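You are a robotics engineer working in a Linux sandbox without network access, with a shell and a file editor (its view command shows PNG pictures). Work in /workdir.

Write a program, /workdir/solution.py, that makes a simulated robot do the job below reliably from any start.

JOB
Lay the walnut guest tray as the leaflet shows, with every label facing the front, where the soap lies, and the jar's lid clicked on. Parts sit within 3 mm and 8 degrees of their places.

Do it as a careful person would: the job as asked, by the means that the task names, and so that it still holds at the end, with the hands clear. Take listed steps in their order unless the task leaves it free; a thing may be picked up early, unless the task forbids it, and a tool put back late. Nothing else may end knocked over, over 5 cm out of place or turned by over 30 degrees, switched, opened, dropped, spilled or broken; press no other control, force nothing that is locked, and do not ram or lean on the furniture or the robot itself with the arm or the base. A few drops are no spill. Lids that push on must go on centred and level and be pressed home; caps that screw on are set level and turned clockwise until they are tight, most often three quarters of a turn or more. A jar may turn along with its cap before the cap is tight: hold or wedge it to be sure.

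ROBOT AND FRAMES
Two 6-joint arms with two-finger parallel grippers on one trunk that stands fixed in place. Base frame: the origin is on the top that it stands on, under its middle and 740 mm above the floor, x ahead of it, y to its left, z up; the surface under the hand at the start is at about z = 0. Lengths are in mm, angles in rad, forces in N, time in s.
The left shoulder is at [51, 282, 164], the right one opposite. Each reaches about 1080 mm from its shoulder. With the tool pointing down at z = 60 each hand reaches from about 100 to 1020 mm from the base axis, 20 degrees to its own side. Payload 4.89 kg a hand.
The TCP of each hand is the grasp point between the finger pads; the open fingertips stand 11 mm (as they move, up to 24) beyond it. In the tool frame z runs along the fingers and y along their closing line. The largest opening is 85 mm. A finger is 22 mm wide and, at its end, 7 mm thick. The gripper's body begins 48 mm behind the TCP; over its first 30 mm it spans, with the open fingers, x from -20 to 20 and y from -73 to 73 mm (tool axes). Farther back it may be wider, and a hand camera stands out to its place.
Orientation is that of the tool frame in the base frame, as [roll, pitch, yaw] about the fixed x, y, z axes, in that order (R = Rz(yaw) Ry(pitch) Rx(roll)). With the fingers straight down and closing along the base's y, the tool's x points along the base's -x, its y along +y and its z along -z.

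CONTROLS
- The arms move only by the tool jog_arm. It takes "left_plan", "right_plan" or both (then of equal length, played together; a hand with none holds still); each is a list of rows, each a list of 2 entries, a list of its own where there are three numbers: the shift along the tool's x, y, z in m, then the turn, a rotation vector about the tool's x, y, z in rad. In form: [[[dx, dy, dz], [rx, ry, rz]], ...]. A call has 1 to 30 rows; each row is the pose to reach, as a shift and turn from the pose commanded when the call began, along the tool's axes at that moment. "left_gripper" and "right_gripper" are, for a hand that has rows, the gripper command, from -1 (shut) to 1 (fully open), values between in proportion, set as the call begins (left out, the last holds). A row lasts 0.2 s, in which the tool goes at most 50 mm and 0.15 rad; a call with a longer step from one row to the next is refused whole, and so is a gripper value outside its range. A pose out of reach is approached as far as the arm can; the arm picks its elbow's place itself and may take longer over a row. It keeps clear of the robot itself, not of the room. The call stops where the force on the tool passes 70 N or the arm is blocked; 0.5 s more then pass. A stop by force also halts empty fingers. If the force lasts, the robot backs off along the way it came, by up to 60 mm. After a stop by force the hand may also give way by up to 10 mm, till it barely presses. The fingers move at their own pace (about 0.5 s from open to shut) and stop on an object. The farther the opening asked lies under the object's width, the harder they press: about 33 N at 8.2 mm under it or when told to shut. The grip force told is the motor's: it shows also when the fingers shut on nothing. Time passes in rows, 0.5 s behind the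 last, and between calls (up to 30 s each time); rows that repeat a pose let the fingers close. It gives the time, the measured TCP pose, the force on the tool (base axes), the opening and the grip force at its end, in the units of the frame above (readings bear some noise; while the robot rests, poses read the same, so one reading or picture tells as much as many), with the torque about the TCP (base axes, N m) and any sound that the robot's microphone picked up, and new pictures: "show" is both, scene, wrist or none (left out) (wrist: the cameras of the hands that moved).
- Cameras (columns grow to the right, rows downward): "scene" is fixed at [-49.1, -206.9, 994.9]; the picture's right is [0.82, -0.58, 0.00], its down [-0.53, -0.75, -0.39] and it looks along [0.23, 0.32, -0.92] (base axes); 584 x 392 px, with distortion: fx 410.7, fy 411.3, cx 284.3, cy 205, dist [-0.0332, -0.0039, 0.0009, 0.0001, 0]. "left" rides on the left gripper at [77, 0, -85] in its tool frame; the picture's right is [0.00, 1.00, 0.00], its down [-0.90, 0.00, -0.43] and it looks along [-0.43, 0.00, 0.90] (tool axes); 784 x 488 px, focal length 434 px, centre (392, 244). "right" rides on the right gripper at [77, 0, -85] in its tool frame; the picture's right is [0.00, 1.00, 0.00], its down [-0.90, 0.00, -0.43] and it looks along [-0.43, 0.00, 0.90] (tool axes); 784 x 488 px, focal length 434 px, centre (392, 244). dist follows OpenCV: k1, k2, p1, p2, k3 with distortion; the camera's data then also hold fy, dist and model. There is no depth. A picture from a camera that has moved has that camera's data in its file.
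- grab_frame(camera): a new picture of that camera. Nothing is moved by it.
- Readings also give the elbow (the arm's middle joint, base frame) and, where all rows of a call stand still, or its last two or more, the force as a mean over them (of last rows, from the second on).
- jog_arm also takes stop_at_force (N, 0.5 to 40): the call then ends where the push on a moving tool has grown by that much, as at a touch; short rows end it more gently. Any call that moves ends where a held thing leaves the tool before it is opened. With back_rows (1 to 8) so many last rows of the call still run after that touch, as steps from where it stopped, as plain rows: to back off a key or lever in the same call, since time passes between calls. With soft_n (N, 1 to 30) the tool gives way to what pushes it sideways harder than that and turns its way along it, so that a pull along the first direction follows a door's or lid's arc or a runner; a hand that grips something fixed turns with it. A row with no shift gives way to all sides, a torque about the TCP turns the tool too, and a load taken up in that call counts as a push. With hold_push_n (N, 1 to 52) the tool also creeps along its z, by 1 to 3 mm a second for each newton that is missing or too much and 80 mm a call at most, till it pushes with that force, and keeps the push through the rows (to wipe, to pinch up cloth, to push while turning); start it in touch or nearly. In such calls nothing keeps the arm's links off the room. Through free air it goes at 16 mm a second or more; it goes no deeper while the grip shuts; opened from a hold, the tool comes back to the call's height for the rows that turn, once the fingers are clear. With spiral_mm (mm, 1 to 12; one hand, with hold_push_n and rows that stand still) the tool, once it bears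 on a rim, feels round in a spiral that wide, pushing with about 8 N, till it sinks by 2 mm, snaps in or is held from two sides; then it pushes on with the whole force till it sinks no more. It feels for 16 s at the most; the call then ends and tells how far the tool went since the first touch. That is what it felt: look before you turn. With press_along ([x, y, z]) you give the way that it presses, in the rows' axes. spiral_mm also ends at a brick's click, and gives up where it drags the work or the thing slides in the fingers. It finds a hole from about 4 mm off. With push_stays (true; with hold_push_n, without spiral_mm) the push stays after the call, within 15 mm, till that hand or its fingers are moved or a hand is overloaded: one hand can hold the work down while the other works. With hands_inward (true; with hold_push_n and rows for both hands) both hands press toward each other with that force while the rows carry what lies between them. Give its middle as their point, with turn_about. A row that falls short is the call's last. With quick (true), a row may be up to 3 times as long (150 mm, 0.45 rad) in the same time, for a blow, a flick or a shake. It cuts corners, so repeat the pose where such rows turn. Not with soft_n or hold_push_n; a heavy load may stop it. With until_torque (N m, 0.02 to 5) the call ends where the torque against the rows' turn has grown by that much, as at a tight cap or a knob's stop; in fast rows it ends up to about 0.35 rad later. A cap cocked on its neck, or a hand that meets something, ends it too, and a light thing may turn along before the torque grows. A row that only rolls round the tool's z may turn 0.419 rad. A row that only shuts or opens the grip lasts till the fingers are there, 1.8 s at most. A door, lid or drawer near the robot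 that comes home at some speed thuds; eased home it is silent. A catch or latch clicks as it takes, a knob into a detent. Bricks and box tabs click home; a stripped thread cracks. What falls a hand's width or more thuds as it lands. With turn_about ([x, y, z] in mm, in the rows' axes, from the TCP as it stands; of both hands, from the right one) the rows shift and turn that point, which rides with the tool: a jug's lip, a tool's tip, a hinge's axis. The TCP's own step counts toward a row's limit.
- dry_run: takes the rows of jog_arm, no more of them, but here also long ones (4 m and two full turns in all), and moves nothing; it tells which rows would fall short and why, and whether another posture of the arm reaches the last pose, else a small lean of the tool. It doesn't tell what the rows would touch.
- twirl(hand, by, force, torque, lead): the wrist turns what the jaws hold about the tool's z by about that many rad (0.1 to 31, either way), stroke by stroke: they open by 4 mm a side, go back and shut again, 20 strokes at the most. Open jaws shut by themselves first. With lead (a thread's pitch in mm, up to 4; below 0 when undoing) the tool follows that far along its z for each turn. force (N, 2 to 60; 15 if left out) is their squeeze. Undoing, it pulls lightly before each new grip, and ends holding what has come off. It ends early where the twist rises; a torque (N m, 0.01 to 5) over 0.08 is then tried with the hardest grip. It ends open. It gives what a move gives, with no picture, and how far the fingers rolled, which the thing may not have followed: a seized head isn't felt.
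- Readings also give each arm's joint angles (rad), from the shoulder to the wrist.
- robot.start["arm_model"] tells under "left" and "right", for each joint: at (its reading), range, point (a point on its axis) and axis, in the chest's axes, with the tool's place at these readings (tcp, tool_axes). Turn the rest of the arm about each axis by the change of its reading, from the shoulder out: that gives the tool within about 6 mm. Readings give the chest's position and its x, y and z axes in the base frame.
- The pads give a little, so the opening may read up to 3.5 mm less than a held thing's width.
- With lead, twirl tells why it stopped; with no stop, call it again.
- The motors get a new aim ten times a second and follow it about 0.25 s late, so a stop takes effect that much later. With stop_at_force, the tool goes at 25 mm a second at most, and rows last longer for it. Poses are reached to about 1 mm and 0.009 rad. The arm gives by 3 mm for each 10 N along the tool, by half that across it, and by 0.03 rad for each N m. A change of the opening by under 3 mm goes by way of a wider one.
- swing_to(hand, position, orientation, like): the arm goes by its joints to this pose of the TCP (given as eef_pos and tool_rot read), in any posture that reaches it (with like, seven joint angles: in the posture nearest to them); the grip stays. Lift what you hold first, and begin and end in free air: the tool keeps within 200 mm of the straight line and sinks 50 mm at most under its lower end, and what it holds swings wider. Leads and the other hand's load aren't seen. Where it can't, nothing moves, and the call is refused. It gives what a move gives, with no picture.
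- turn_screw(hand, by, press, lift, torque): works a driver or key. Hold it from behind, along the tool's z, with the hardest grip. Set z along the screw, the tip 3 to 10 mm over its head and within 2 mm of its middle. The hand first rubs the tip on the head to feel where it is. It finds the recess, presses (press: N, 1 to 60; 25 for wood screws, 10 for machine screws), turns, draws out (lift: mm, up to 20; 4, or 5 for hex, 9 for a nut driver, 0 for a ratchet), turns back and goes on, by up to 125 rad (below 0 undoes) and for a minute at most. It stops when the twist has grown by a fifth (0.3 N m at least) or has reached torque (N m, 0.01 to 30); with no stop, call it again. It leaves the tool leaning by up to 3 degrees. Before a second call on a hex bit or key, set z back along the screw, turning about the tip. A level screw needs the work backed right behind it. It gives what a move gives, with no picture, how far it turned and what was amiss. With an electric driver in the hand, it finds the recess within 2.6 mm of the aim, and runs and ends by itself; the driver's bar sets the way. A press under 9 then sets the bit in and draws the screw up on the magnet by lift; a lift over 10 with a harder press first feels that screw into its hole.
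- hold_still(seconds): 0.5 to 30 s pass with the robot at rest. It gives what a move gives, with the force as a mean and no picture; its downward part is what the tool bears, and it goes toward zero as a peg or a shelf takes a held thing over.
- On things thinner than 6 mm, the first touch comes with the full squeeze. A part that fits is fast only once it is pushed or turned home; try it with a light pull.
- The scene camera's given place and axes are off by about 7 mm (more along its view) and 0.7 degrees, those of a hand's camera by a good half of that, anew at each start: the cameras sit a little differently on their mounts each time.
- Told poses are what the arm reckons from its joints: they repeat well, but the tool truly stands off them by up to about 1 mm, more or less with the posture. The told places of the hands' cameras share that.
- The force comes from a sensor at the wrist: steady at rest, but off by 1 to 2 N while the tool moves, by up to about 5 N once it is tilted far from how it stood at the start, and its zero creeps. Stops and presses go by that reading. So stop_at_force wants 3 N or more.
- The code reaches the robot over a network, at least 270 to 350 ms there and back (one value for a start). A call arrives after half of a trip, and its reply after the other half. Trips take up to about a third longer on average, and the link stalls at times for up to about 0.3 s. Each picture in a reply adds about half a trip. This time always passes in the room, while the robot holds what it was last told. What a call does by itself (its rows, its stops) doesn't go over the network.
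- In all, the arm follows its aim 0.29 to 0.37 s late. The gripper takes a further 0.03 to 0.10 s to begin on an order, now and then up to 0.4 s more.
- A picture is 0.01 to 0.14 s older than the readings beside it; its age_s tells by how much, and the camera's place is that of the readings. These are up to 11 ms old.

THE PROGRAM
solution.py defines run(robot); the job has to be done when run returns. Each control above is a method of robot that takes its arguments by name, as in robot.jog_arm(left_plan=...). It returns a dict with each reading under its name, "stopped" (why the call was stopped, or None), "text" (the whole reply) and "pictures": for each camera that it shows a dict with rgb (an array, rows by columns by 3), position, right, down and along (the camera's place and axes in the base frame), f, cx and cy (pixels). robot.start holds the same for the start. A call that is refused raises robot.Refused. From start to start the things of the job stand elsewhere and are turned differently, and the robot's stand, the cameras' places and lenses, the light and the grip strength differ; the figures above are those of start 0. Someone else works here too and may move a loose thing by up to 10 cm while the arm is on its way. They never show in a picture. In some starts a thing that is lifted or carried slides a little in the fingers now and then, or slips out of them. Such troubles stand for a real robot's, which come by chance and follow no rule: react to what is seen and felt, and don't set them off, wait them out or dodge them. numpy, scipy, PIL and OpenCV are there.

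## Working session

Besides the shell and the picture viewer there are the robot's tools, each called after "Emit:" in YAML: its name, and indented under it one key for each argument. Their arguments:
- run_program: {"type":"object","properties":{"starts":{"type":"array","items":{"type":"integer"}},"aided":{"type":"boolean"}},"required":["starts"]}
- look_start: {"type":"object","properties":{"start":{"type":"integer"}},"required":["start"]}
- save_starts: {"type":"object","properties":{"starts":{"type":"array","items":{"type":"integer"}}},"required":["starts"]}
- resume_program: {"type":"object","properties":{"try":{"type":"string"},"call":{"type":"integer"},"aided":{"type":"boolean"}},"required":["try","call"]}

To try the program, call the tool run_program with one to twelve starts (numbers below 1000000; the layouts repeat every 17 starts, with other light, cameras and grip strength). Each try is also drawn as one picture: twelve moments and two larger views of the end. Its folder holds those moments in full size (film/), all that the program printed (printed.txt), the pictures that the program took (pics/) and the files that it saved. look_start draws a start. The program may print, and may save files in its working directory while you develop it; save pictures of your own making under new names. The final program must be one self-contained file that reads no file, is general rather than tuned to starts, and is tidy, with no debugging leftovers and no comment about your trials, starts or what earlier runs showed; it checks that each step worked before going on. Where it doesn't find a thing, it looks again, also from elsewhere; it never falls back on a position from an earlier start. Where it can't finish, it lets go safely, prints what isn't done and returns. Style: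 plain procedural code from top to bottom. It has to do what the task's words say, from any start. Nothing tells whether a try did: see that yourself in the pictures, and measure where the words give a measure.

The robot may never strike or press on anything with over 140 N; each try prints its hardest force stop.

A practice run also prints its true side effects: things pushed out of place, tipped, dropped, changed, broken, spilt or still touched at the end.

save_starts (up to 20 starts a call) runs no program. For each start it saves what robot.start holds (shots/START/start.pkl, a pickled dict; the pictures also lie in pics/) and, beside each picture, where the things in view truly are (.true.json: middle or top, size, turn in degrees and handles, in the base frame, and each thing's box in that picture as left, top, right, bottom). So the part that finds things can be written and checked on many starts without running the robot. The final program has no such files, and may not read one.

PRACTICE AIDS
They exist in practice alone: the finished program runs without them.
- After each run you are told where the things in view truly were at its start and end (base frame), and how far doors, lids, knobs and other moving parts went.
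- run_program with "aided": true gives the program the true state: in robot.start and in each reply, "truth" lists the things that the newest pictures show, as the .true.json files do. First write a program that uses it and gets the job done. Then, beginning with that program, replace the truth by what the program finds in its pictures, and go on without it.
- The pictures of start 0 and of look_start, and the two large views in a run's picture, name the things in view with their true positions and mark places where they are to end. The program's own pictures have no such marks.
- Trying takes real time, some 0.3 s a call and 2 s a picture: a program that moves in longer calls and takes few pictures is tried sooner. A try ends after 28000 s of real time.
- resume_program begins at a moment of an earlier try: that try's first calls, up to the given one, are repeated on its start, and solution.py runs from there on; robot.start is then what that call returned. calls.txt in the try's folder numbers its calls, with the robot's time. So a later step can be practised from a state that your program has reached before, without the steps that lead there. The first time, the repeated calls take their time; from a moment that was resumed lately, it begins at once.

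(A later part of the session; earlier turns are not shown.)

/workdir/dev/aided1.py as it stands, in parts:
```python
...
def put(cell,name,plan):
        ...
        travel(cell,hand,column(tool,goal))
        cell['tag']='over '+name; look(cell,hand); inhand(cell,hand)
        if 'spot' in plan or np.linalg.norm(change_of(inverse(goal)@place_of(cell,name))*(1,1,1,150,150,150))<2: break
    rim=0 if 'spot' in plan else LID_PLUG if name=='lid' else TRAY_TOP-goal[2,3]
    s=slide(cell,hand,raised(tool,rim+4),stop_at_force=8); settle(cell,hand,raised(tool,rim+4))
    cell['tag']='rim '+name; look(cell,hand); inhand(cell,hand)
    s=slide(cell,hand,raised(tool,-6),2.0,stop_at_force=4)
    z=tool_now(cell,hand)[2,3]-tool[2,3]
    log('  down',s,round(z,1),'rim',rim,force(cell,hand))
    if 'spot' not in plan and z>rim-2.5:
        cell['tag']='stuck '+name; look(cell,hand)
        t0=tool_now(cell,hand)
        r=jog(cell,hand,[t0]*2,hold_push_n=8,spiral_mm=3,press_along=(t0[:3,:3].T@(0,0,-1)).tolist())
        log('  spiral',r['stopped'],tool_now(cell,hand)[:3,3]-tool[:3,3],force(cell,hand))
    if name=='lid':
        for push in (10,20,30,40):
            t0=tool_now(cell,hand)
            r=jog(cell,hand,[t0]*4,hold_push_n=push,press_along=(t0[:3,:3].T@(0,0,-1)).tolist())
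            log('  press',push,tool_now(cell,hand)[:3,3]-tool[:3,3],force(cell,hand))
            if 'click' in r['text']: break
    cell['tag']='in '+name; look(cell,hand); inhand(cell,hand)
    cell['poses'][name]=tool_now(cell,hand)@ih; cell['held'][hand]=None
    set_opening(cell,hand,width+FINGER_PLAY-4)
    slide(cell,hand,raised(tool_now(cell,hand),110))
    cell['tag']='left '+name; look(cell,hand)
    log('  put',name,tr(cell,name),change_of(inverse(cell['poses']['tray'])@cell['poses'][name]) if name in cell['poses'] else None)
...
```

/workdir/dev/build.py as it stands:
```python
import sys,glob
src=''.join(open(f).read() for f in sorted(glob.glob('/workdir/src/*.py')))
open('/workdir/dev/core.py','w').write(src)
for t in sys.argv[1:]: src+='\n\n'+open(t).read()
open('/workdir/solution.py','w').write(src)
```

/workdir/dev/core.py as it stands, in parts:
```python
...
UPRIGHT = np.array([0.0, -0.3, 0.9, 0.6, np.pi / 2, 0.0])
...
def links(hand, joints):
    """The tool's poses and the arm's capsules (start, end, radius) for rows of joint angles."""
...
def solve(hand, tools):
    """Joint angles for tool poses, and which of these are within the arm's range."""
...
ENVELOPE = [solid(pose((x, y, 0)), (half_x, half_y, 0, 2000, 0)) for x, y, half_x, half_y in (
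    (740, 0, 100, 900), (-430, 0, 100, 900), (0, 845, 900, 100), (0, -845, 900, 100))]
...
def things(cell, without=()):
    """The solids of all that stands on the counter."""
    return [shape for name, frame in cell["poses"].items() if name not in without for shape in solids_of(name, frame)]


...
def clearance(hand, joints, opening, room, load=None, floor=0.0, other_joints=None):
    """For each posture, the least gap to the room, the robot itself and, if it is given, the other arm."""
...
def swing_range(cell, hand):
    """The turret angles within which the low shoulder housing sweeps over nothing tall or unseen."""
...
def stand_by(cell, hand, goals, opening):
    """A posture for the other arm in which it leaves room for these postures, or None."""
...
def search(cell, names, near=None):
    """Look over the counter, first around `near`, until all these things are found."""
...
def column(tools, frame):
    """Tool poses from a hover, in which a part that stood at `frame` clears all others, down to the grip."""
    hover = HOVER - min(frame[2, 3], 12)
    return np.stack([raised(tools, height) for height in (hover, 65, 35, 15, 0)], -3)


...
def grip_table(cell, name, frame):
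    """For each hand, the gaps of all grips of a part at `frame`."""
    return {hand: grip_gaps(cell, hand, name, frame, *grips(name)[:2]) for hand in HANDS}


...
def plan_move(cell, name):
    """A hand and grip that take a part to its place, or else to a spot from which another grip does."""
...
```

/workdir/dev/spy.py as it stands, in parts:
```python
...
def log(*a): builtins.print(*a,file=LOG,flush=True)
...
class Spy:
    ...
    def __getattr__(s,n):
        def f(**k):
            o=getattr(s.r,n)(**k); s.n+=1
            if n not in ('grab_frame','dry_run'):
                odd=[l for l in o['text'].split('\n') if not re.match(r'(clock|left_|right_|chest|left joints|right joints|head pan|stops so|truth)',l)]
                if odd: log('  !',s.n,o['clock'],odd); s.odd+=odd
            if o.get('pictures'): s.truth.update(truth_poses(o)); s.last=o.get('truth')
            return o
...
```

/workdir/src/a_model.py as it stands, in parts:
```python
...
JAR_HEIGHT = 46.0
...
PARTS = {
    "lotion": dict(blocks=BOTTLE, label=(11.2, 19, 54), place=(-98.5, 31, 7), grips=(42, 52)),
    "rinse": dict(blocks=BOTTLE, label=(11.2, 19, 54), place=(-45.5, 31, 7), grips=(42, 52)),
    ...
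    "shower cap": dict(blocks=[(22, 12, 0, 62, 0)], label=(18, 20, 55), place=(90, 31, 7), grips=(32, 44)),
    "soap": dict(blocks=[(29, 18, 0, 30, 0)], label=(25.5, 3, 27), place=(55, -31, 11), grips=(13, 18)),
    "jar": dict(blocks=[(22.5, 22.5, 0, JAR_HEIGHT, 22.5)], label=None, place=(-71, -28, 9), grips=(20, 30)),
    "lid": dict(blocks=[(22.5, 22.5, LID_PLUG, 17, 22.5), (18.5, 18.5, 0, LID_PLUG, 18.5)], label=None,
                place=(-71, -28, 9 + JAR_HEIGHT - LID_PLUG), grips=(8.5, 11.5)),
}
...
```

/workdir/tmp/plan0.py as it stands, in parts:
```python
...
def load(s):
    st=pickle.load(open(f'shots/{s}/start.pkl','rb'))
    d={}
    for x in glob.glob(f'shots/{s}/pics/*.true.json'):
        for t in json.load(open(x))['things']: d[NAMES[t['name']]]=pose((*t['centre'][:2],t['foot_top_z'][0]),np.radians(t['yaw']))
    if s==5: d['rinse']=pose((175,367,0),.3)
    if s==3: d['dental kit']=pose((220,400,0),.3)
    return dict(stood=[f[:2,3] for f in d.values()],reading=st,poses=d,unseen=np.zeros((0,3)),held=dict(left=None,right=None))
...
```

```bash
cd /workdir; cut -c1-200 runs/010_start0/log.txt; ls runs/010_start0; du -sh runs/010_start0
```

```text
found True 7 ['dental kit', 'jar', 'leaflet', 'lid', 'lotion', 'rinse', 'shower cap', 'soap', 'supply', 'tray']
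lotion 93.8 ('right', np.float64(0.62), False)
  grip right 30 30.0 26.7 [-0.1 -0.7  0.3]
  inhand over lotion [([170.0, -42.0, 155.0], -83.0, 0, [114.0, 196.0])] centre err [ 0.1  -0.31  0.4 ] 30.0
  inhand rim lotion [([171.0, -43.0, 66.0], -83.0, 0, [24.0, 107.0])] centre err [ 0.67  0.41 -0.7 ] 30.0
  ! 66 157.5 ["stopped in row 12 (right hand): the force on the tool changed by as much as was asked; the commanded pose now lies on the row's line, as far along as the tool got"]
  down stopped in row 12 (right hand): the force on the tool changed by as much as was asked; the commanded pose now lies on the row's line, as far along as the tool got -1.0 rim 14.0 [ 0.3 -0.7  0.5]
  inhand in lotion [([171.0, -43.0, 47.0], -83.0, 0, [6.0, 88.0])] centre err [ 0.39  0.59 -0.01] 30.0
  put lotion [([171.0, -43.0, 47.0], -83.0, 0, [6.0, 88.0])] [-98.92  31.29   6.     0.     0.    -0.  ]
rinse 170.8 ('right', np.float64(0.62), False)
  grip right 30 30.0 26.9 [0.1 0.4 1. ]
  inhand over rinse [([177.0, -95.0, 156.0], -83.0, 0, [115.0, 198.0])] centre err [ 0.75 -0.65  0.4 ] 30.0
  inhand rim rinse [([178.0, -95.0, 66.0], -83.0, 0, [25.0, 107.0])] centre err [ 0.35  0.26 -0.1 ] 30.0
  ! 101 214.4 ["stopped in row 4 (right hand): the force on the tool changed by as much as was asked; the commanded pose now lies on the row's line, as far along as the tool got"]
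  down stopped in row 4 (right hand): the force on the tool changed by as much as was asked; the commanded pose now lies on the row's line, as far along as the tool got 12.6 rim 14.0 [-0.8 -0.3 -0.2]
  ! 104 234.9 ['the right tool went since the first touch: [-0.2, 2.6, 0.0]']
  spiral None [ 0.39  3.12 -1.  ] [-2.7 -2.4  7.3]
  MOVED tray [-3.1  -0.63  0.    0.    0.   -0.  ] call 106 in rinse
  MOVED lotion [-2.98  0.37  0.    0.    0.   -0.  ] call 106 in rinse
  inhand in rinse [([177.0, -92.0, 47.0], -84.0, 0, [6.0, 88.0])] centre err [ 1.   -0.45 -0.  ] 30.0
  put rinse [([177.0, -92.0, 47.0], -84.0, 0, [6.0, 88.0])] [-45.59  30.79   6.     0.     0.    -0.02]
dental kit 251.7 ('right', np.float64(0.77), False)
  grip right 24 23.6 32.2 [-0.3 -0.1  0.4]
  inhand over dental kit [([186.0, -155.0, 158.0], -82.0, 1, [113.0, 203.0])] centre err [ 0.12 -0.66  0.21] 23.6
  inhand rim dental kit [([184.0, -157.0, 70.0], -82.0, 0, [25.0, 115.0])] centre err [ 0.32 -0.43 -0.4 ] 23.6
  ! 141 299.2 ["stopped in row 5 (right hand): the force on the tool changed by as much as was asked; the commanded pose now lies on the row's line, as far along as the tool got"]
  down stopped in row 5 (right hand): the force on the tool changed by as much as was asked; the commanded pose now lies on the row's line, as far along as the tool got 13.1 rim 14.0 [ 0.  -0.2 -0.7]
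  ! 144 319.6 ['the right tool went since the first touch: [-3.0, -0.6, 0.0]']
  spiral None [-2.55 -0.33 -1.2 ] [ 2.5 -2.7  7.7]
  inhand in dental kit [([183.0, -157.0, 51.0], -83.0, 0, [6.0, 96.0])] centre err [ 0.23  0.17 -0.2 ] 23.6
  put dental kit [([183.0, -157.0, 51.0], -83.0, 0, [6.0, 96.0])] [19.9 30.8  6.   0.   0.  -0. ]
shower cap 337.6 ('left', np.float64(0.59), False)
  grip left 24 23.2 30.6 [-0.1  0.5  0.3]
  inhand over shower cap [([191.0, -227.0, 148.0], -84.0, 0, [117.0, 179.0])] centre err [-0.33  0.52 -0.5 ] 23.2
  inhand rim shower cap [([193.0, -227.0, 56.0], -83.0, 1, [25.0, 87.0])] centre err [-0.68  0.92 -0.5 ] 22.8
  ! 182 393.6 ["stopped in row 12 (left hand): the force on the tool changed by as much as was asked; the commanded pose now lies on the row's line, as far along as the tool got"]
  down stopped in row 12 (left hand): the force on the tool changed by as much as was asked; the commanded pose now lies on the row's line, as far along as the tool got -1.0 rim 14.0 [-0.5 -0.1  0.8]
  inhand in shower cap [([192.0, -227.0, 37.0], -83.0, 0, [6.0, 68.0])] centre err [-0.43  0.61 -0.1 ] 22.8
  put shower cap [([192.0, -227.0, 37.0], -83.0, 0, [6.0, 68.0])] [90.48 31.21  6.    0.    0.   -0.  ]
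soap 411.1 ('right', np.float64(1.78), True)
  grip right 36 36.1 32.1 [ 0.8 -1.2 -0.1]
  inhand over soap [([-30.0, 215.0, 131.0], 0.0, 0, [115.0, 146.0])] centre err [-0.18  0.92 -0.38] 36.1
  inhand rim soap [([-30.0, 215.0, 19.0], 0.0, 0, [4.0, 34.0])] centre err [ 0.24  0.21 -0.05] 36.1
  ! 222 470.3 ["stopped in row 5 (right hand): the force on the tool changed by as much as was asked; the commanded pose now lies on the row's line, as far along as the tool got"]
  down stopped in row 5 (right hand): the force on the tool changed by as much as was asked; the commanded pose now lies on the row's line, as far along as the tool got 0.2 rim 0 [-1.3 -0.1  1.9]
  inhand in soap [([-30.0, 215.0, 15.0], 0.0, 0, [0.0, 30.0])] centre err [0.34 0.2  0.02] 36.1
  put soap [([-30.0, 215.0, 15.0], 0.0, 0, [0.0, 30.0])] [-375.28 -135.27    0.      0.      0.      1.45]
soap 477.4 ('left', np.float64(0.76), False)
  grip left 58 58.1 31.8 [-0.5  0.8 -0.8]
  inhand over soap [([126.0, -200.0, 134.0], -83.0, 0, [119.0, 150.0])] centre err [-0.32  0.14 -0.09] 58.1
  inhand rim soap [([127.0, -199.0, 41.0], -83.0, 0, [26.0, 56.0])] centre err [ 0.45  0.18 -0.19] 58.1
  ! 255 533.0 ["stopped in row 11 (left hand): the force on the tool changed by as much as was asked; the commanded pose now lies on the row's line, as far along as the tool got"]
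  down stopped in row 11 (left hand): the force on the tool changed by as much as was asked; the commanded pose now lies on the row's line, as far along as the tool got -5.3 rim 10.0 [-0.6  0.5  0.3]
  inhand in soap [([125.0, -200.0, 21.0], -83.0, 0, [6.0, 36.0])] centre err [-0.28  0.16 -0.41] 58.1
  put soap [([125.0, -200.0, 21.0], -83.0, 0, [6.0, 36.0])] [ 55.51 -32.     6.     0.     0.    -0.  ]
jar 552.0 ('right', np.float64(0.59), False)
  grip right 45.0 43.3 25.9 [0.1 0.7 0.9]
  inhand over jar [([114.0, -74.0, 139.0], 75.0, 0, [116.0, 162.0])] centre err [ 0.33 -0.2  -0.4 ] 43.3
  inhand rim jar [([114.0, -74.0, 48.0], 75.0, 0, [25.0, 71.0])] centre err [ 0.22  0.01 -0.3 ] 43.3
  ! 294 611.0 ["stopped in row 11 (right hand): the force on the tool changed by as much as was asked; the commanded pose now lies on the row's line, as far along as the tool got"]
  down stopped in row 11 (right hand): the force on the tool changed by as much as was asked; the commanded pose now lies on the row's line, as far along as the tool got -3.0 rim 12.0 [-0.1  0.7  1. ]
  inhand in jar [([113.0, -74.0, 29.0], 75.0, 0, [6.0, 52.0])] centre err [ 0.03 -0.17 -0.  ] 43.3
  put jar [([113.0, -74.0, 29.0], 74.0, 0, [6.0, 52.0])] [-71.01 -28.56   6.     0.     0.     2.75]
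lid 623.9 ('left', np.float64(0.79), False)
  grip left 45.0 44.8 31.8 [-0.3  0.4  0.2]
  inhand over lid [([113.0, -74.0, 157.0], -25.0, 0, [149.0, 166.0])] centre err [0.19 0.56 0.5 ] 44.5
  inhand rim lid [([113.0, -74.0, 63.0], -25.0, 0, [55.0, 72.0])] centre err [-0.57 -0.16  0.6 ] 44.5
  ! 331 676.9 ["stopped in row 7 (left hand): the force on the tool changed by as much as was asked; the commanded pose now lies on the row's line, as far along as the tool got"]
  down stopped in row 7 (left hand): the force on the tool changed by as much as was asked; the commanded pose now lies on the row's line, as far along as the tool got 1.7 rim 7.0 [-0.5  0.   0.7]
  press 10 [ 0.01 -0.58  1.1 ] [-0.6  1.2  9.5]
  ! 333 680.3 ['heard: snap']
  press 20 [ 0.01 -1.18  0.4 ] [-2.2  5.  20.4]
  press 30 [ 0.41 -1.38 -1.2 ] [-1.9  3.8 26.7]
  press 40 [  0.91  -1.28 -11.6 ] [ 0.1  3.1 26.7]
  inhand in lid [([113.0, -75.0, 53.0], -26.0, 0, [45.0, 62.0])] centre err [  0.85   0.25 -11.21] 44.1
  MOVED lid [-0.9   0.29 11.7   0.01  0.    0.  ] call 341 left lid
  put lid [([113.0, -75.0, 54.0], -26.0, 0, [45.0, 62.0])] [-70.02 -28.68  45.     0.     0.     1.18]
calls.txt
film
film.png
log.txt
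pics
printed.txt
solution.py
views.pkl
129M	runs/010_start0
```

View /workdir/runs/010_start0/film.png

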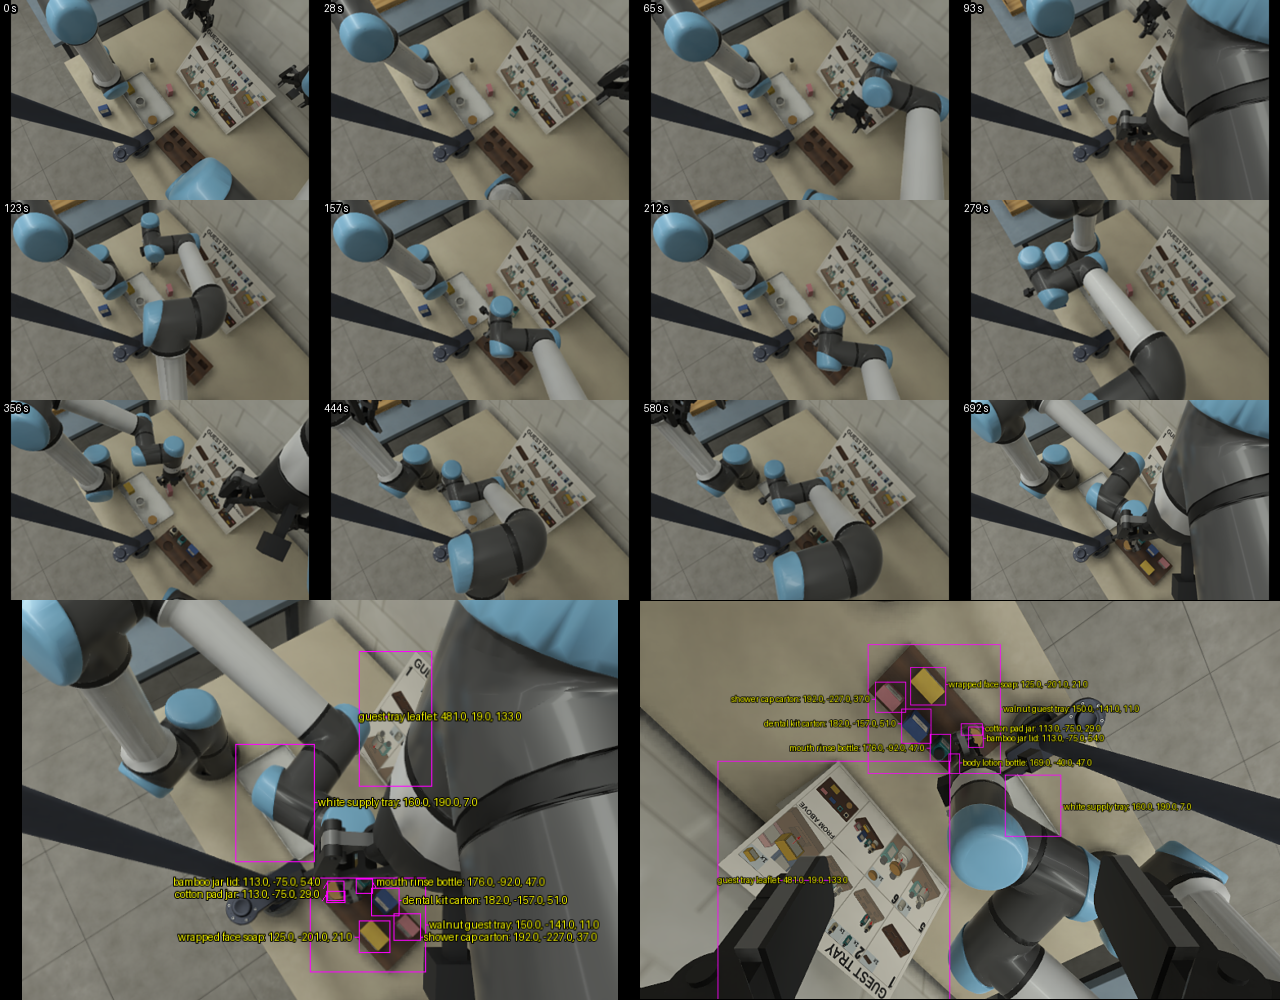

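```bash
cd /workdir; python3 - <<'E'
import re
a=open('src/a_model.py').read()
a=a.replace("31, 7), grips","31, 6), grips").replace("(55, -31, 11), grips=(13, 18)","(55, -31, 6), grips=(18,)").replace("(-71, -28, 9), grips","(-71, -28, 6), grips").replace("9 + JAR_HEIGHT","6 + JAR_HEIGHT")
open('src/a_model.py','w').write(a)
s=open('dev/aided1.py').read()
s=s.replace("if 'click' in r['text']: break","if 'snap' in r['text'] or push==20 and k: break").replace("for push in (10,20,30,40):","for k,push in enumerate((12,16,20,20)):").replace("push==20 and k: break","k==3: break")
s=s.replace("log('  down',s,","log('  down',bool(s),")
open('dev/aided1.py','w').write(s)
s=open('dev/spy.py').read()
s=s.replace("|stops so|truth)',l)]","|stops so|truth)',l) and 'by as much as was asked' not in l]")
open('dev/spy.py','w').write(s)
E
python3 dev/build.py dev/spy.py dev/aided1.py
```

```text
(no output)
```

Emit:
run_program:
  starts: [1,2,3,5,7,11,12,15]
  aided: true

```text
start 1: the program ran to its end; ended at 621 s after 315 calls; force stops 0; side effects: none; picture: runs/011_start1/film.png
truly, at the start (base frame, mm): walnut guest tray middle [132.0, -162.0, 11.0], turned -82.0 degrees; body lotion bottle middle [33.0, 263.0, 41.0], turned 6.0 degrees; mouth rinse bottle middle [293.0, -40.0, 41.0], turned -67.0 degrees; dental kit carton middle [317.0, 41.0, 45.0], turned 129.0 degrees; shower cap carton middle [288.0, 116.0, 31.0], turned 26.0 degrees; wrapped face soap middle [124.0, 285.0, 19.0], turned -90.0 degrees; cotton pad jar middle [126.0, 180.0, 27.0], turned -90.0 degrees; bamboo jar lid middle [126.0, 90.0, 13.0], turned -90.0 degrees; guest tray leaflet middle [486.0, 30.0, 133.0], turned -92.0 degrees
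truly, at the end (base frame, mm): walnut guest tray middle [132.0, -162.0, 11.0], turned -82.0 degrees; body lotion bottle middle [150.0, -60.0, 47.0], turned -82.0 degrees; mouth rinse bottle middle [156.0, -113.0, 47.0], turned -82.0 degrees; dental kit carton middle [166.0, -178.0, 51.0], turned -82.0 degrees; shower cap carton middle [175.0, -246.0, 37.0], turned -82.0 degrees; wrapped face soap middle [109.0, -220.0, 21.0], turned -82.0 degrees; cotton pad jar middle [95.0, -96.0, 29.0], turned -104.0 degrees; bamboo jar lid middle [95.0, -96.0, 54.0], turned 121.0 degrees; white supply tray middle [160.0, 190.0, 7.0], turned -90.0 degrees; guest tray leaflet middle [486.0, 30.0, 133.0], turned -92.0 degrees
done

start 2: the program ran to its end; ended at 644 s after 297 calls; force stops 0; side effects: none; picture: runs/011_start2/film.png
truly, at the start (base frame, mm): walnut guest tray middle [191.0, -200.0, 11.0], turned -93.0 degrees; body lotion bottle middle [288.0, 246.0, 41.0], turned 55.0 degrees; mouth rinse bottle middle [212.0, 77.0, 45.0], turned -12.0 degrees; dental kit carton middle [379.0, 384.0, 45.0], turned -52.0 degrees; shower cap carton middle [126.0, 7.0, 31.0], turned 164.0 degrees; wrapped face soap middle [153.0, 267.0, 19.0], turned -102.0 degrees; cotton pad jar middle [134.0, 164.0, 27.0], turned -102.0 degrees; bamboo jar lid middle [101.0, 93.0, 13.0], turned -151.0 degrees; guest tray leaflet middle [491.0, -28.0, 133.0], turned -88.0 degrees
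truly, at the end (base frame, mm): walnut guest tray middle [188.0, -198.0, 11.0], turned -94.0 degrees; body lotion bottle middle [227.0, -103.0, 47.0], turned -94.0 degrees; mouth rinse bottle middle [223.0, -156.0, 47.0], turned -94.0 degrees; dental kit carton middle [218.0, -221.0, 51.0], turned -94.0 degrees; shower cap carton middle [212.0, -289.0, 37.0], turned -94.0 degrees; wrapped face soap middle [154.0, -251.0, 21.0], turned -94.0 degrees; cotton pad jar middle [166.0, -126.0, 29.0], turned -116.0 degrees; bamboo jar lid middle [104.0, 101.0, 13.0], turned -153.0 degrees; white supply tray middle [170.0, 167.0, 7.0], turned -102.0 degrees; guest tray leaflet middle [491.0, -28.0, 133.0], turned -88.0 degrees
EXC Trouble('lift stopped in row 3 (left hand): the held thing left the tool; the commanded pose is now the measured one')

start 3: the program ran to its end; ended at 351 s after 152 calls; force stops 0; side effects: none; picture: runs/011_start3/film.png
truly, at the start (base frame, mm): walnut guest tray middle [167.0, -161.0, 11.0], turned -92.0 degrees; body lotion bottle middle [-20.0, 264.0, 41.0], turned -84.0 degrees; mouth rinse bottle middle [369.0, 212.0, 41.0], turned 126.0 degrees; shower cap carton middle [330.0, 334.0, 31.0], turned -89.0 degrees; wrapped face soap middle [141.0, 260.0, 19.0], turned -107.0 degrees; cotton pad jar middle [125.0, 176.0, 27.0], turned -90.0 degrees; bamboo jar lid middle [126.0, 86.0, 13.0], turned -90.0 degrees; guest tray leaflet middle [408.0, -105.0, 133.0], turned -107.0 degrees
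truly, at the end (base frame, mm): walnut guest tray middle [167.0, -159.0, 11.0], turned -94.0 degrees; body lotion bottle middle [-20.0, 264.0, 41.0], turned -84.0 degrees; mouth rinse bottle middle [202.0, -116.0, 47.0], turned -94.0 degrees; dental kit carton middle [197.0, -181.0, 51.0], turned -94.0 degrees; shower cap carton middle [193.0, -250.0, 37.0], turned -92.0 degrees; wrapped face soap middle [141.0, 260.0, 19.0], turned -107.0 degrees; cotton pad jar middle [125.0, 176.0, 27.0], turned -90.0 degrees; bamboo jar lid middle [126.0, 86.0, 13.0], turned -90.0 degrees; white supply tray middle [159.0, 187.0, 7.0], turned -90.0 degrees; guest tray leaflet middle [408.0, -105.0, 133.0], turned -107.0 degrees
EXC TypeError("'NoneType' object is not subscriptable")

start 5: the program ran to its end; ended at 590 s after 307 calls; force stops 0; side effects: none; picture: runs/011_start5/film.png
truly, at the start (base frame, mm): walnut guest tray middle [135.0, -121.0, 11.0], turned -97.0 degrees; body lotion bottle middle [283.0, 259.0, 41.0], turned 156.0 degrees; dental kit carton middle [169.0, 97.0, 49.0], turned -112.0 degrees; shower cap carton middle [264.0, 80.0, 31.0], turned 150.0 degrees; wrapped face soap middle [98.0, 249.0, 19.0], turned 37.0 degrees; cotton pad jar middle [110.0, 180.0, 27.0], turned -84.0 degrees; bamboo jar lid middle [105.0, 65.0, 13.0], turned 141.0 degrees; guest tray leaflet middle [496.0, 3.0, 133.0], turned -90.0 degrees
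truly, at the end (base frame, mm): walnut guest tray middle [135.0, -119.0, 11.0], turned -97.0 degrees; body lotion bottle middle [178.0, -25.0, 47.0], turned -97.0 degrees; mouth rinse bottle middle [171.0, -78.0, 47.0], turned -97.0 degrees; dental kit carton middle [163.0, -143.0, 51.0], turned -97.0 degrees; shower cap carton middle [155.0, -212.0, 37.0], turned -97.0 degrees; wrapped face soap middle [97.0, -171.0, 21.0], turned -97.0 degrees; cotton pad jar middle [116.0, -45.0, 29.0], turned 40.0 degrees; bamboo jar lid middle [116.0, -45.0, 54.0], turned 140.0 degrees; white supply tray middle [143.0, 194.0, 7.0], turned -84.0 degrees; guest tray leaflet middle [496.0, 3.0, 133.0], turned -90.0 degrees
done

start 7: the program ran to its end; ended at 581 s after 308 calls; force stops 0; side effects: none; picture: runs/011_start7/film.png
truly, at the start (base frame, mm): walnut guest tray middle [178.0, -223.0, 11.0], turned 141.0 degrees; body lotion bottle middle [59.0, 194.0, 41.0], turned 143.0 degrees; mouth rinse bottle middle [281.0, 51.0, 41.0], turned -62.0 degrees; dental kit carton middle [-26.0, 259.0, 45.0], turned 113.0 degrees; shower cap carton middle [323.0, 225.0, 31.0], turned -5.0 degrees; wrapped face soap middle [143.0, 293.0, 19.0], turned 109.0 degrees; cotton pad jar middle [126.0, 180.0, 27.0], turned -90.0 degrees; bamboo jar lid middle [133.0, 108.0, 13.0], turned -131.0 degrees; guest tray leaflet middle [472.0, -100.0, 133.0], turned -97.0 degrees; white supply tray middle [160.0, 190.0, 7.0], turned -90.0 degrees
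truly, at the end (base frame, mm): walnut guest tray middle [177.0, -223.0, 11.0], turned 141.0 degrees; body lotion bottle middle [234.0, -308.0, 47.0], turned 141.0 degrees; mouth rinse bottle middle [192.0, -275.0, 47.0], turned 141.0 degrees; dental kit carton middle [142.0, -234.0, 51.0], turned 141.0 degrees; shower cap carton middle [87.0, -190.0, 37.0], turned 141.0 degrees; wrapped face soap middle [154.0, -164.0, 21.0], turned 141.0 degrees; cotton pad jar middle [249.0, -246.0, 29.0], turned 6.0 degrees; bamboo jar lid middle [249.0, -246.0, 54.0], turned -84.0 degrees; guest tray leaflet middle [472.0, -100.0, 133.0], turned -97.0 degrees
done

start 11: the program ran to its end; ended at 578 s after 282 calls; force stops 0; side effects: none; picture: runs/011_start11/film.png
truly, at the start (base frame, mm): walnut guest tray middle [150.0, -143.0, 11.0], turned -85.0 degrees; body lotion bottle middle [87.0, 98.0, 41.0], turned -6.0 degrees; mouth rinse bottle middle [258.0, -30.0, 41.0], turned 164.0 degrees; dental kit carton middle [-7.0, 298.0, 45.0], turned 38.0 degrees; shower cap carton middle [272.0, 370.0, 31.0], turned 31.0 degrees; wrapped face soap middle [212.0, 243.0, 19.0], turned -88.0 degrees; cotton pad jar middle [217.0, 145.0, 27.0], turned -173.0 degrees; bamboo jar lid middle [212.0, 71.0, 13.0], turned 37.0 degrees; guest tray leaflet middle [478.0, -62.0, 133.0], turned -81.0 degrees; white supply tray middle [248.0, 186.0, 7.0], turned -87.0 degrees
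truly, at the end (base frame, mm): walnut guest tray middle [151.0, -141.0, 11.0], turned -86.0 degrees; body lotion bottle middle [176.0, -41.0, 47.0], turned -86.0 degrees; mouth rinse bottle middle [179.0, -95.0, 47.0], turned -85.0 degrees; dental kit carton middle [184.0, -160.0, 51.0], turned -86.0 degrees; shower cap carton middle [188.0, -228.0, 37.0], turned -86.0 degrees; wrapped face soap middle [124.0, -198.0, 21.0], turned -86.0 degrees; cotton pad jar middle [119.0, -72.0, 29.0], turned -131.0 degrees; bamboo jar lid middle [212.0, 70.0, 13.0], turned 37.0 degrees; white supply tray middle [248.0, 186.0, 7.0], turned -87.0 degrees; guest tray leaflet middle [478.0, -62.0, 133.0], turned -81.0 degrees
EXC Trouble('lift stopped in row 3 (left hand): the held thing left the tool; the commanded pose is now the measured one')

start 12: the program ran to its end; ended at 390 s after 182 calls; force stops 0; side effects: none; picture: runs/011_start12/film.png
truly, at the start (base frame, mm): walnut guest tray middle [168.0, 119.0, 11.0], turned 84.0 degrees; body lotion bottle middle [90.0, -117.0, 45.0], turned 2.0 degrees; mouth rinse bottle middle [43.0, 164.0, 41.0], turned -16.0 degrees; dental kit carton middle [334.0, -273.0, 45.0], turned -83.0 degrees; shower cap carton middle [-3.0, -211.0, 31.0], turned 0.0 degrees; wrapped face soap middle [176.0, -285.0, 19.0], turned 90.0 degrees; cotton pad jar middle [155.0, -177.0, 27.0], turned 87.0 degrees; bamboo jar lid middle [174.0, -90.0, 13.0], turned 90.0 degrees
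truly, at the end (base frame, mm): walnut guest tray middle [168.0, 119.0, 11.0], turned 84.0 degrees; body lotion bottle middle [127.0, 25.0, 47.0], turned 84.0 degrees; mouth rinse bottle middle [133.0, 78.0, 47.0], turned 84.0 degrees; dental kit carton middle [334.0, -271.0, 45.0], turned -83.0 degrees; shower cap carton middle [-3.0, -211.0, 31.0], turned 0.0 degrees; wrapped face soap middle [176.0, -285.0, 19.0], turned 90.0 degrees; cotton pad jar middle [155.0, -177.0, 27.0], turned 87.0 degrees; bamboo jar lid middle [174.0, -90.0, 13.0], turned 90.0 degrees; white supply tray middle [140.0, -190.0, 7.0], turned 90.0 degrees
EXC Trouble('the left arm stopped on its way: stopped in row 1 (left hand): the held thing left the tool; the commanded pose is now the measured one')

start 15: the program ran to its end; ended at 614 s after 308 calls; force stops 0; side effects: none; picture: runs/011_start15/film.png
truly, at the start (base frame, mm): walnut guest tray middle [153.0, -187.0, 11.0], turned 77.0 degrees; body lotion bottle middle [-26.0, 114.0, 41.0], turned -140.0 degrees; mouth rinse bottle middle [197.0, 150.0, 45.0], turned 83.0 degrees; dental kit carton middle [307.0, 119.0, 45.0], turned -58.0 degrees; shower cap carton middle [385.0, 231.0, 31.0], turned 154.0 degrees; cotton pad jar middle [122.0, 175.0, 27.0], turned -89.0 degrees; bamboo jar lid middle [124.0, 85.0, 13.0], turned -89.0 degrees; guest tray leaflet middle [493.0, -49.0, 133.0], turned -95.0 degrees
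truly, at the end (base frame, mm): walnut guest tray middle [153.0, -188.0, 11.0], turned 77.0 degrees; body lotion bottle middle [101.0, -277.0, 47.0], turned 77.0 degrees; mouth rinse bottle middle [113.0, -225.0, 47.0], turned 77.0 degrees; dental kit carton middle [128.0, -162.0, 51.0], turned 77.0 degrees; shower cap carton middle [143.0, -93.0, 37.0], turned 77.0 degrees; wrapped face soap middle [196.0, -142.0, 21.0], turned 77.0 degrees; cotton pad jar middle [165.0, -264.0, 29.0], turned -74.0 degrees; bamboo jar lid middle [149.0, -21.0, 9.0], turned 12.0 degrees; guest tray leaflet middle [493.0, -49.0, 133.0], turned -95.0 degrees; white supply tray middle [156.0, 186.0, 7.0], turned -89.0 degrees
EXC Trouble('the left arm stopped on its way: stopped in row 5 (left hand): the held thing left the tool; the commanded pose is now the measured one')
```

```bash
cd /workdir; for s in 1 2 3 5 7 11 12 15; do echo "== $s"; python3 - <<E
import re
for l in open('runs/011_start$s/log.txt'):
    l=l.rstrip()
    if l.startswith('  inhand'):
        m=re.search(r'centre err \[(.*?)\]',l); t=re.search(r'\], -?[\d.]+, (\d+), \[',l)
        if m and (max(abs(float(x)) for x in m.group(1).split())>1.6 or int(t.group(1))>1): print(l[:150])
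    elif re.match(r'\s+(MOVED|TILT|TROUBLE|!|press)',l) and 'first touch' not in l or 'None' in l[:25] and 'spiral' not in l: print(l[:130])
E
done
```

```text
== 1
  ! 309 612.6 ['heard: snap']
  press 12 [-0.07 -0.12 -0.1 ] [-0.7 -1.7  9.1]
== 2
  inhand in lotion [([225.0, -101.0, 47.0], -94.0, 0, [6.0, 88.0])] centre err [ 1.64  0.19 -0.1 ] 29.9
  inhand over shower cap [([216.0, -288.0, 148.0], -93.0, 1, [117.0, 179.0])] centre err [ 1.66 -0.22  0.19] 23.7
  inhand in shower cap [([212.0, -289.0, 37.0], -93.0, 1, [6.0, 68.0])] centre err [ 1.81 -0.66  0.08] 23.7
  MOVED soap [59.68 60.73  0.    0.    0.    0.02] call 202 near soap
  TROUBLE descent moved late
  TILT bamboo jar lid 5 [101.0, 93.0, 14.0] gripped lid
  ! 293 639.6 ['stopped in row 3 (left hand): the held thing left the tool; the commanded pose is now the measured one']
  TROUBLE lift stopped in row 3 (left hand): the held thing left the tool; the commanded pose is now the measured one
== 3
  TROUBLE no clear way for the right hand
  TROUBLE no clear way for the right hand
  TROUBLE no clear way for the right hand
  TROUBLE no clear way for the right hand
  TROUBLE no clear way for the right hand
  inhand over rinse [([200.0, -118.0, 149.0], -92.0, 1, [108.0, 190.0])] centre err [1.03 0.14 6.7 ] 29.9
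  inhand rim rinse [([199.0, -117.0, 60.0], -92.0, 1, [18.0, 101.0])] centre err [0.65 0.78 6.2 ] 29.9
  inhand in rinse [([199.0, -117.0, 47.0], -92.0, 1, [6.0, 88.0])] centre err [0.54 0.71 6.8 ] 29.9
  MOVED rinse [ 0.66 -0.77 -6.8  -0.   -0.    0.02] call 62 left rinse
  inhand rim shower cap [([192.0, -253.0, 51.0], -93.0, 0, [20.0, 82.0])] centre err [ 1.09 -1.    4.7 ] 22.9
  inhand in shower cap [([193.0, -250.0, 37.0], -92.0, 0, [6.0, 68.0])] centre err [ 1.16 -0.17  5.  ] 22.4
  MOVED shower cap [ 0.25 -0.03 -5.12  0.    0.   -0.01] call 143 left shower cap
soap 343.6 None
TypeError: 'NoneType' object is not subscriptable
== 5
  inhand over rinse [([171.0, -80.0, 155.0], -97.0, 0, [114.0, 196.0])] centre err [-0.98  0.76  2.73] 29.9
  inhand rim rinse [([171.0, -79.0, 59.0], -97.0, 2, [18.0, 101.0])] centre err [-5.03 -0.03  5.21] 29.9
  inhand in rinse [([171.0, -78.0, 47.0], -97.0, 0, [6.0, 88.0])] centre err [-4.59  0.74  3.22] 29.9
  MOVED rinse [-1.01 -0.95 -5.53 -0.    0.   -0.  ] call 118 left rinse
  inhand over dental kit [([162.0, -143.0, 153.0], -97.0, 0, [108.0, 198.0])] centre err [ 0.06 -0.57  7.7 ] 23.1
  inhand rim dental kit [([163.0, -143.0, 62.0], -97.0, 0, [17.0, 107.0])] centre err [-0.61 -0.29  7.8 ] 23.1
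  inhand in dental kit [([163.0, -143.0, 51.0], -97.0, 0, [6.0, 96.0])] centre err [-0.14 -0.71  8.  ] 23.1
  MOVED dental kit [ 0.03 -0.66 -8.    0.    0.   -0.  ] call 151 left dental kit
  inhand over shower cap [([155.0, -212.0, 144.0], -97.0, 0, [113.0, 176.0])] centre err [-0.56  0.65  3.01] 21.6
  inhand rim shower cap [([154.0, -212.0, 53.0], -97.0, 1, [22.0, 85.0])] centre err [-0.31  0.65  2.91] 21.6
  inhand in shower cap [([155.0, -212.0, 37.0], -97.0, 0, [6.0, 68.0])] centre err [-0.18  0.61  2.9 ] 21.6
  MOVED shower cap [-0.1  -0.79 -2.9  -0.01 -0.   -0.  ] call 186 left shower cap
  TROUBLE descent stopped in row 2 (right hand): the force on the tool changed by as much as was asked; the commanded pose now lie
  MOVED jar [59.09 -2.19  0.    0.    0.    0.  ] call 240 hover jar
  TROUBLE moved
  ! 301 582.2 ['heard: snap']
  press 12 [0.43 0.03 0.4 ] [-0.6  0.1  9.6]
== 7
  inhand in lotion [([235.0, -309.0, 47.0], 141.0, 1, [6.0, 88.0])] centre err [ 0.43 -0.17  1.64] 30.1
  inhand over shower cap [([85.0, -188.0, 145.0], 141.0, 1, [114.0, 177.0])] centre err [-2.54  0.22  2.29] 23.6
  inhand rim shower cap [([87.0, -190.0, 55.0], 141.0, 1, [24.0, 86.0])] centre err [-1.39  0.56  1.79] 23.6
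  inhand in shower cap [([87.0, -190.0, 37.0], 141.0, 0, [6.0, 68.0])] centre err [-2.03  0.32  1.92] 23.6
  inhand over soap [([252.0, -71.0, 126.0], 60.0, 1, [110.0, 142.0])] centre err [1.58 0.42 2.87] 36.0
  inhand rim soap [([255.0, -70.0, 16.0], 60.0, 1, [0.0, 31.0])] centre err [ 0.82 -0.04  3.02] 36.0
  inhand in soap [([255.0, -70.0, 16.0], 60.0, 1, [0.0, 31.0])] centre err [ 0.84 -0.09  2.8 ] 36.0
  MOVED soap [-0.06 -0.05 -3.92  0.    0.01  0.  ] call 201 left soap
  inhand over soap [([153.0, -165.0, 127.0], 141.0, 1, [112.0, 143.0])] centre err [0.23 0.58 4.2 ] 58.0
  inhand rim soap [([154.0, -164.0, 36.0], 141.0, 0, [21.0, 51.0])] centre err [-0.06  0.3   3.9 ] 58.0
  inhand in soap [([154.0, -164.0, 21.0], 141.0, 0, [6.0, 36.0])] centre err [0.39 0.15 4.1 ] 58.0
  MOVED soap [ 0.1   0.45 -4.1   0.    0.    0.  ] call 234 left soap
  ! 302 572.5 ['heard: snap']
  press 12 [ 0.61 -0.16 -0.3 ] [-0.7  3.2 10.7]
  inhand in lid [([249.0, -246.0, 54.0], -84.0, 0, [45.0, 62.0])] centre err [ 0.26  1.62 -0.8 ] 45.0
== 11
  inhand over rinse [([177.0, -95.0, 154.0], -85.0, 0, [113.0, 195.0])] centre err [-0.22 -0.23  2.8 ] 30.0
  inhand rim rinse [([177.0, -96.0, 63.0], -85.0, 0, [22.0, 104.0])] centre err [-0.27 -0.08  2.6 ] 30.0
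  inhand in rinse [([175.0, -96.0, 47.0], -85.0, 1, [6.0, 88.0])] centre err [0.11 0.45 2.8 ] 30.0
  inhand over dental kit [([179.0, -162.0, 157.0], -85.0, 1, [112.0, 203.0])] centre err [ 1.13 -0.55  4.38] 23.3
  inhand rim dental kit [([182.0, -161.0, 66.0], -85.0, 1, [20.0, 111.0])] centre err [1.3  0.43 3.76] 23.3
  inhand in dental kit [([182.0, -161.0, 51.0], -85.0, 1, [6.0, 97.0])] centre err [1.86 0.23 4.45] 23.3
  MOVED dental kit [ 0.54  0.16 -4.8   0.   -0.    0.  ] call 146 left dental kit
  inhand over shower cap [([189.0, -231.0, 144.0], -85.0, 0, [113.0, 175.0])] centre err [-1.36  0.25  3.46] 22.8
  inhand rim shower cap [([189.0, -231.0, 53.0], -85.0, 0, [22.0, 84.0])] centre err [-1.32  0.74  3.13] 22.8
  MOVED tray [-2.81  2.25  0.    0.    0.   -0.02] call 184 in shower cap
  MOVED lotion [-1.73  3.16  0.    0.    0.   -0.02] call 184 in shower cap
  MOVED rinse [-0.73  3.08  0.    0.    0.    0.  ] call 184 in shower cap
  inhand in shower cap [([188.0, -228.0, 37.0], -86.0, 0, [6.0, 68.0])] centre err [-0.93  0.54  3.65] 22.8
  MOVED shower cap [-0.44  0.6  -3.76  0.    0.01 -0.01] call 188 left shower cap
  ! 278 574.6 ['stopped in row 3 (left hand): the held thing left the tool; the commanded pose is now the measured one']
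  TROUBLE lift stopped in row 3 (left hand): the held thing left the tool; the commanded pose is now the measured one
== 12
  ! 57 142.0 ["left hand out of reach, approached as far as the arm can: row 22 (row 22: the arm would meet the robot's body; shor
  inhand over rinse [([132.0, 78.0, 156.0], 84.0, 0, [115.0, 198.0])] centre err [ 1.86 -0.08  0.59] 30.0
  ! 178 386.0 ['stopped in row 1 (left hand): the held thing left the tool; the commanded pose is now the measured one']
== 15
  inhand over lotion [([314.0, -10.0, 154.0], 0.0, 0, [113.0, 195.0])] centre err [0.04 0.47 3.3 ] 30.0
  inhand rim lotion [([315.0, -10.0, 41.0], -1.0, 0, [0.0, 82.0])] centre err [ 0.19 -0.4   3.8 ] 30.0
  inhand in lotion [([315.0, -10.0, 41.0], -1.0, 0, [0.0, 82.0])] centre err [ 0.19 -0.4   3.8 ] 30.0
  MOVED lotion [ 0.7  -0.19 -3.8  -0.   -0.01  0.01] call 76 left lotion
  inhand over shower cap [([143.0, -93.0, 144.0], 77.0, 0, [113.0, 175.0])] centre err [-0.09 -0.82  3.  ] 22.8
  inhand rim shower cap [([143.0, -94.0, 54.0], 77.0, 0, [22.0, 85.0])] centre err [ 0.04 -0.98  2.7 ] 22.8
  inhand in shower cap [([144.0, -93.0, 37.0], 77.0, 0, [6.0, 68.0])] centre err [-0.56 -0.44  3.2 ] 22.8
  MOVED shower cap [-0.37 -0.7  -3.2  -0.   -0.    0.  ] call 215 left shower cap
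  ! 304 610.4 ['heard: thud', 'stopped in row 5 (left hand): the held thing left the tool; the commanded pose is now the measured 
```

```bash
cd /workdir; grep -n -A4 "^lid" runs/011_start{2,11,15}/log.txt | cut -c1-170 | grep -v Trace; grep -A6 "^jar" runs/011_start5/log.txt | cut -c1-150|head -8;  grep -A4 "^dental" runs/011_start12/log.txt | cut -c1-200; grep "out of reach" runs/011_start12/log.txt; sed -n '172,182p' runs/011_start12/calls.txt | cut -c1-200; sed -n '232,241p' runs/011_start5/calls.txt | cut -c1-200; grep -c . runs/011_start3/log.txt; head -5 runs/011_start3/log.txt
```

```text
runs/011_start2/log.txt:51:lid 608.1 ('left', np.float64(0.82), False)
runs/011_start2/log.txt-52-  grip left 45.0 42.4 25.6 [1.9 2.  8.9]
runs/011_start2/log.txt-53-  TILT bamboo jar lid 5 [101.0, 93.0, 14.0] gripped lid
runs/011_start2/log.txt-54-  ! 293 639.6 ['stopped in row 3 (left hand): the held thing left the tool; the commanded pose is now the measured one']
runs/011_start2/log.txt-55-  TROUBLE lift stopped in row 3 (left hand): the held thing left the tool; the commanded pose is now the measured one
--
runs/011_start11/log.txt:53:lid 542.3 ('left', np.float64(0.93), False)
runs/011_start11/log.txt-54-  grip left 45.0 40.3 15.3 [-1.6  1.1 10.3]
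runs/011_start11/log.txt-55-  ! 278 574.6 ['stopped in row 3 (left hand): the held thing left the tool; the commanded pose is now the measured one']
runs/011_start11/log.txt-56-  TROUBLE lift stopped in row 3 (left hand): the held thing left the tool; the commanded pose is now the measured one
--
runs/011_start15/log.txt:55:lid 570.2 ('left', np.float64(0.67), False)
runs/011_start15/log.txt-56-  grip left 45.0 44.9 30.0 [-0.5  0.5  2.5]
runs/011_start15/log.txt-57-  ! 304 610.4 ['heard: thud', 'stopped in row 5 (left hand): the held thing left the tool; the commanded pose is now the measured one']
runs/011_start15/log.txt-59-  File "solution.py", line 897, in run
jar 449.2 ('right', np.float64(0.57), False)
  TROUBLE descent stopped in row 2 (right hand): the force on the tool changed by as much as was asked; the commanded pose now lies on the row's line,
jar 467.6 ('right', np.float64(0.57), False)
  MOVED jar [59.09 -2.19  0.    0.    0.    0.  ] call 240 hover jar
  TROUBLE moved
jar 471.2 ('left', np.float64(0.61), False)
  grip left 45.0 44.7 40.6 [ 0.1 -0.1 -0.3]
  inhand over jar [([115.0, -45.0, 139.0], 40.0, 0, [116.0, 162.0])] centre err [-0.36 -0.13 -0.  ] 44.7
dental kit 363.0 ('left', np.float64(0.77), False)
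  grip left 24 23.7 27.6 [-0.4 -0.1  0.7]
  ! 178 386.0 ['stopped in row 1 (left hand): the held thing left the tool; the commanded pose is now the measured one']
Traceback (most recent call last):
  File "solution.py", line 897, in run
  ! 57 142.0 ["left hand out of reach, approached as far as the arm can: row 22 (row 22: the arm would meet the robot's body; short by 4.0 mm and 0.017 rad)"]
172 377.3 s jog_arm
173 378.7 s jog_arm
174 380.9 s jog_arm
175 382.4 s hold_still
176 382.7 s grab_frame
177 384.9 s jog_arm
178 386.0 s jog_arm
179 387.4 s hold_still
180 387.7 s grab_frame
181 389.2 s hold_still
182 389.6 s grab_frame
232 457.4 s grab_frame
233 461.2 s jog_arm
234 462.5 s hold_still
235 462.8 s grab_frame
236 465.7 s jog_arm
237 467.6 s jog_arm
238 469.9 s jog_arm
239 471.2 s hold_still
240 471.5 s grab_frame
241 477.5 s jog_arm
49
found True 5 ['dental kit', 'jar', 'leaflet', 'lid', 'lotion', 'rinse', 'shower cap', 'soap', 'supply', 'tray']
lotion 62.5 ('right', np.float64(2.52), False)
  TROUBLE no clear way for the right hand
lotion 68.5 ('right', np.float64(2.52), False)
  TROUBLE no clear way for the right hand
```

```bash
cd /workdir; cat > tmp/r3.py <<'E'
import sys; sys.path.insert(0,'dev'); sys.path.insert(0,'tmp')
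from core import *
import pickle,time
np.set_printoptions(suppress=True,precision=2,linewidth=170)
V=pickle.load(open('runs/011_start3/views.pkl','rb'))
def rd(tools):
    r={}
    for h,t in tools.items():
        r[h+'_eef_pos']=t[:3,3]; r[h+'_tool_rot']=Rotation.from_matrix(t[:3,:3]).as_euler('xyz'); r[h+'_gripper_width']=85
    return r
k=[i for i,v in enumerate(V) if v['tag']=='close lotion'][0]
v=V[k]; print(v['camera'],{n:f[:2,3] for n,f in v['known'].items()})
ql=solve('left',[x for x in V[:k+1] if x['camera']=='left'][-1]['tool'])[0][0]; qr=solve('right',[x for x in V[:k+1] if x['camera']=='right'][-1]['tool'])[0][0]
print(ql,qr)
cell=dict(reading=rd(dict(left=links('left',UPRIGHT+np.eye(6)[0]*ql[0])[0][0],right=links('right',qr)[0][0])),poses=v['known'],unseen=np.zeros((0,3)),held=dict(left=None,right=None),floor=100)
cell['stood']=[f[:2,3] for f in cell['poses'].values()]
p=plan_move(cell,'lotion'); print(p['cost'],swing_range(cell,'left'))
f=cell['poses']['lotion']; G=solve('right',column(f@p['grip'],f))[0]; print(G[0], (f@p['grip'])[:3,2])
a=stand_by(cell,'right',G,43); print(a)
room=ENVELOPE+things(cell)
print(clearance('right',G,85,room,None,100,a),clearance('right',G,43,room,None,100,a),clearance('right',G,43,room,None,0))
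t=grip_table(cell,'lotion',f); print(t['right'].max(),t['left'].max())
E
python3 tmp/r3.py
```

```text
right {'tray': array([ 167., -161.]), 'lotion': array([-20., 264.]), 'rinse': array([369., 212.]), 'dental kit': array([211., 377.]), 'shower cap': array([330., 334.]), 'soap': array([141., 260.]), 'jar': array([125., 176.]), 'lid': array([126.,  86.]), 'leaflet': array([ 408., -105.]), 'supply': array([159., 187.])}
[-0.3  -0.06  1.66  1.61  1.57 -0.3 ] [ 1.37 -0.02  1.99  2.25  1.47 -0.35]
2.523571822435349 (np.float64(-0.7412711296531466), np.float64(0.18072887034685337))
[ 1.69  0.54  1.36  1.89  2.12 -1.56] [ 0.52  0.05 -0.85]
[-0.74 -0.3   0.9   0.6   1.57  0.  ]
[  6.63  11.39  -1.17 -21.17 -36.17] [  6.63  11.39 -11.05 -31.05 -46.05] [17.48 11.39  6.95  4.2   2.3 ]
27.56093865682473 -1.0
```

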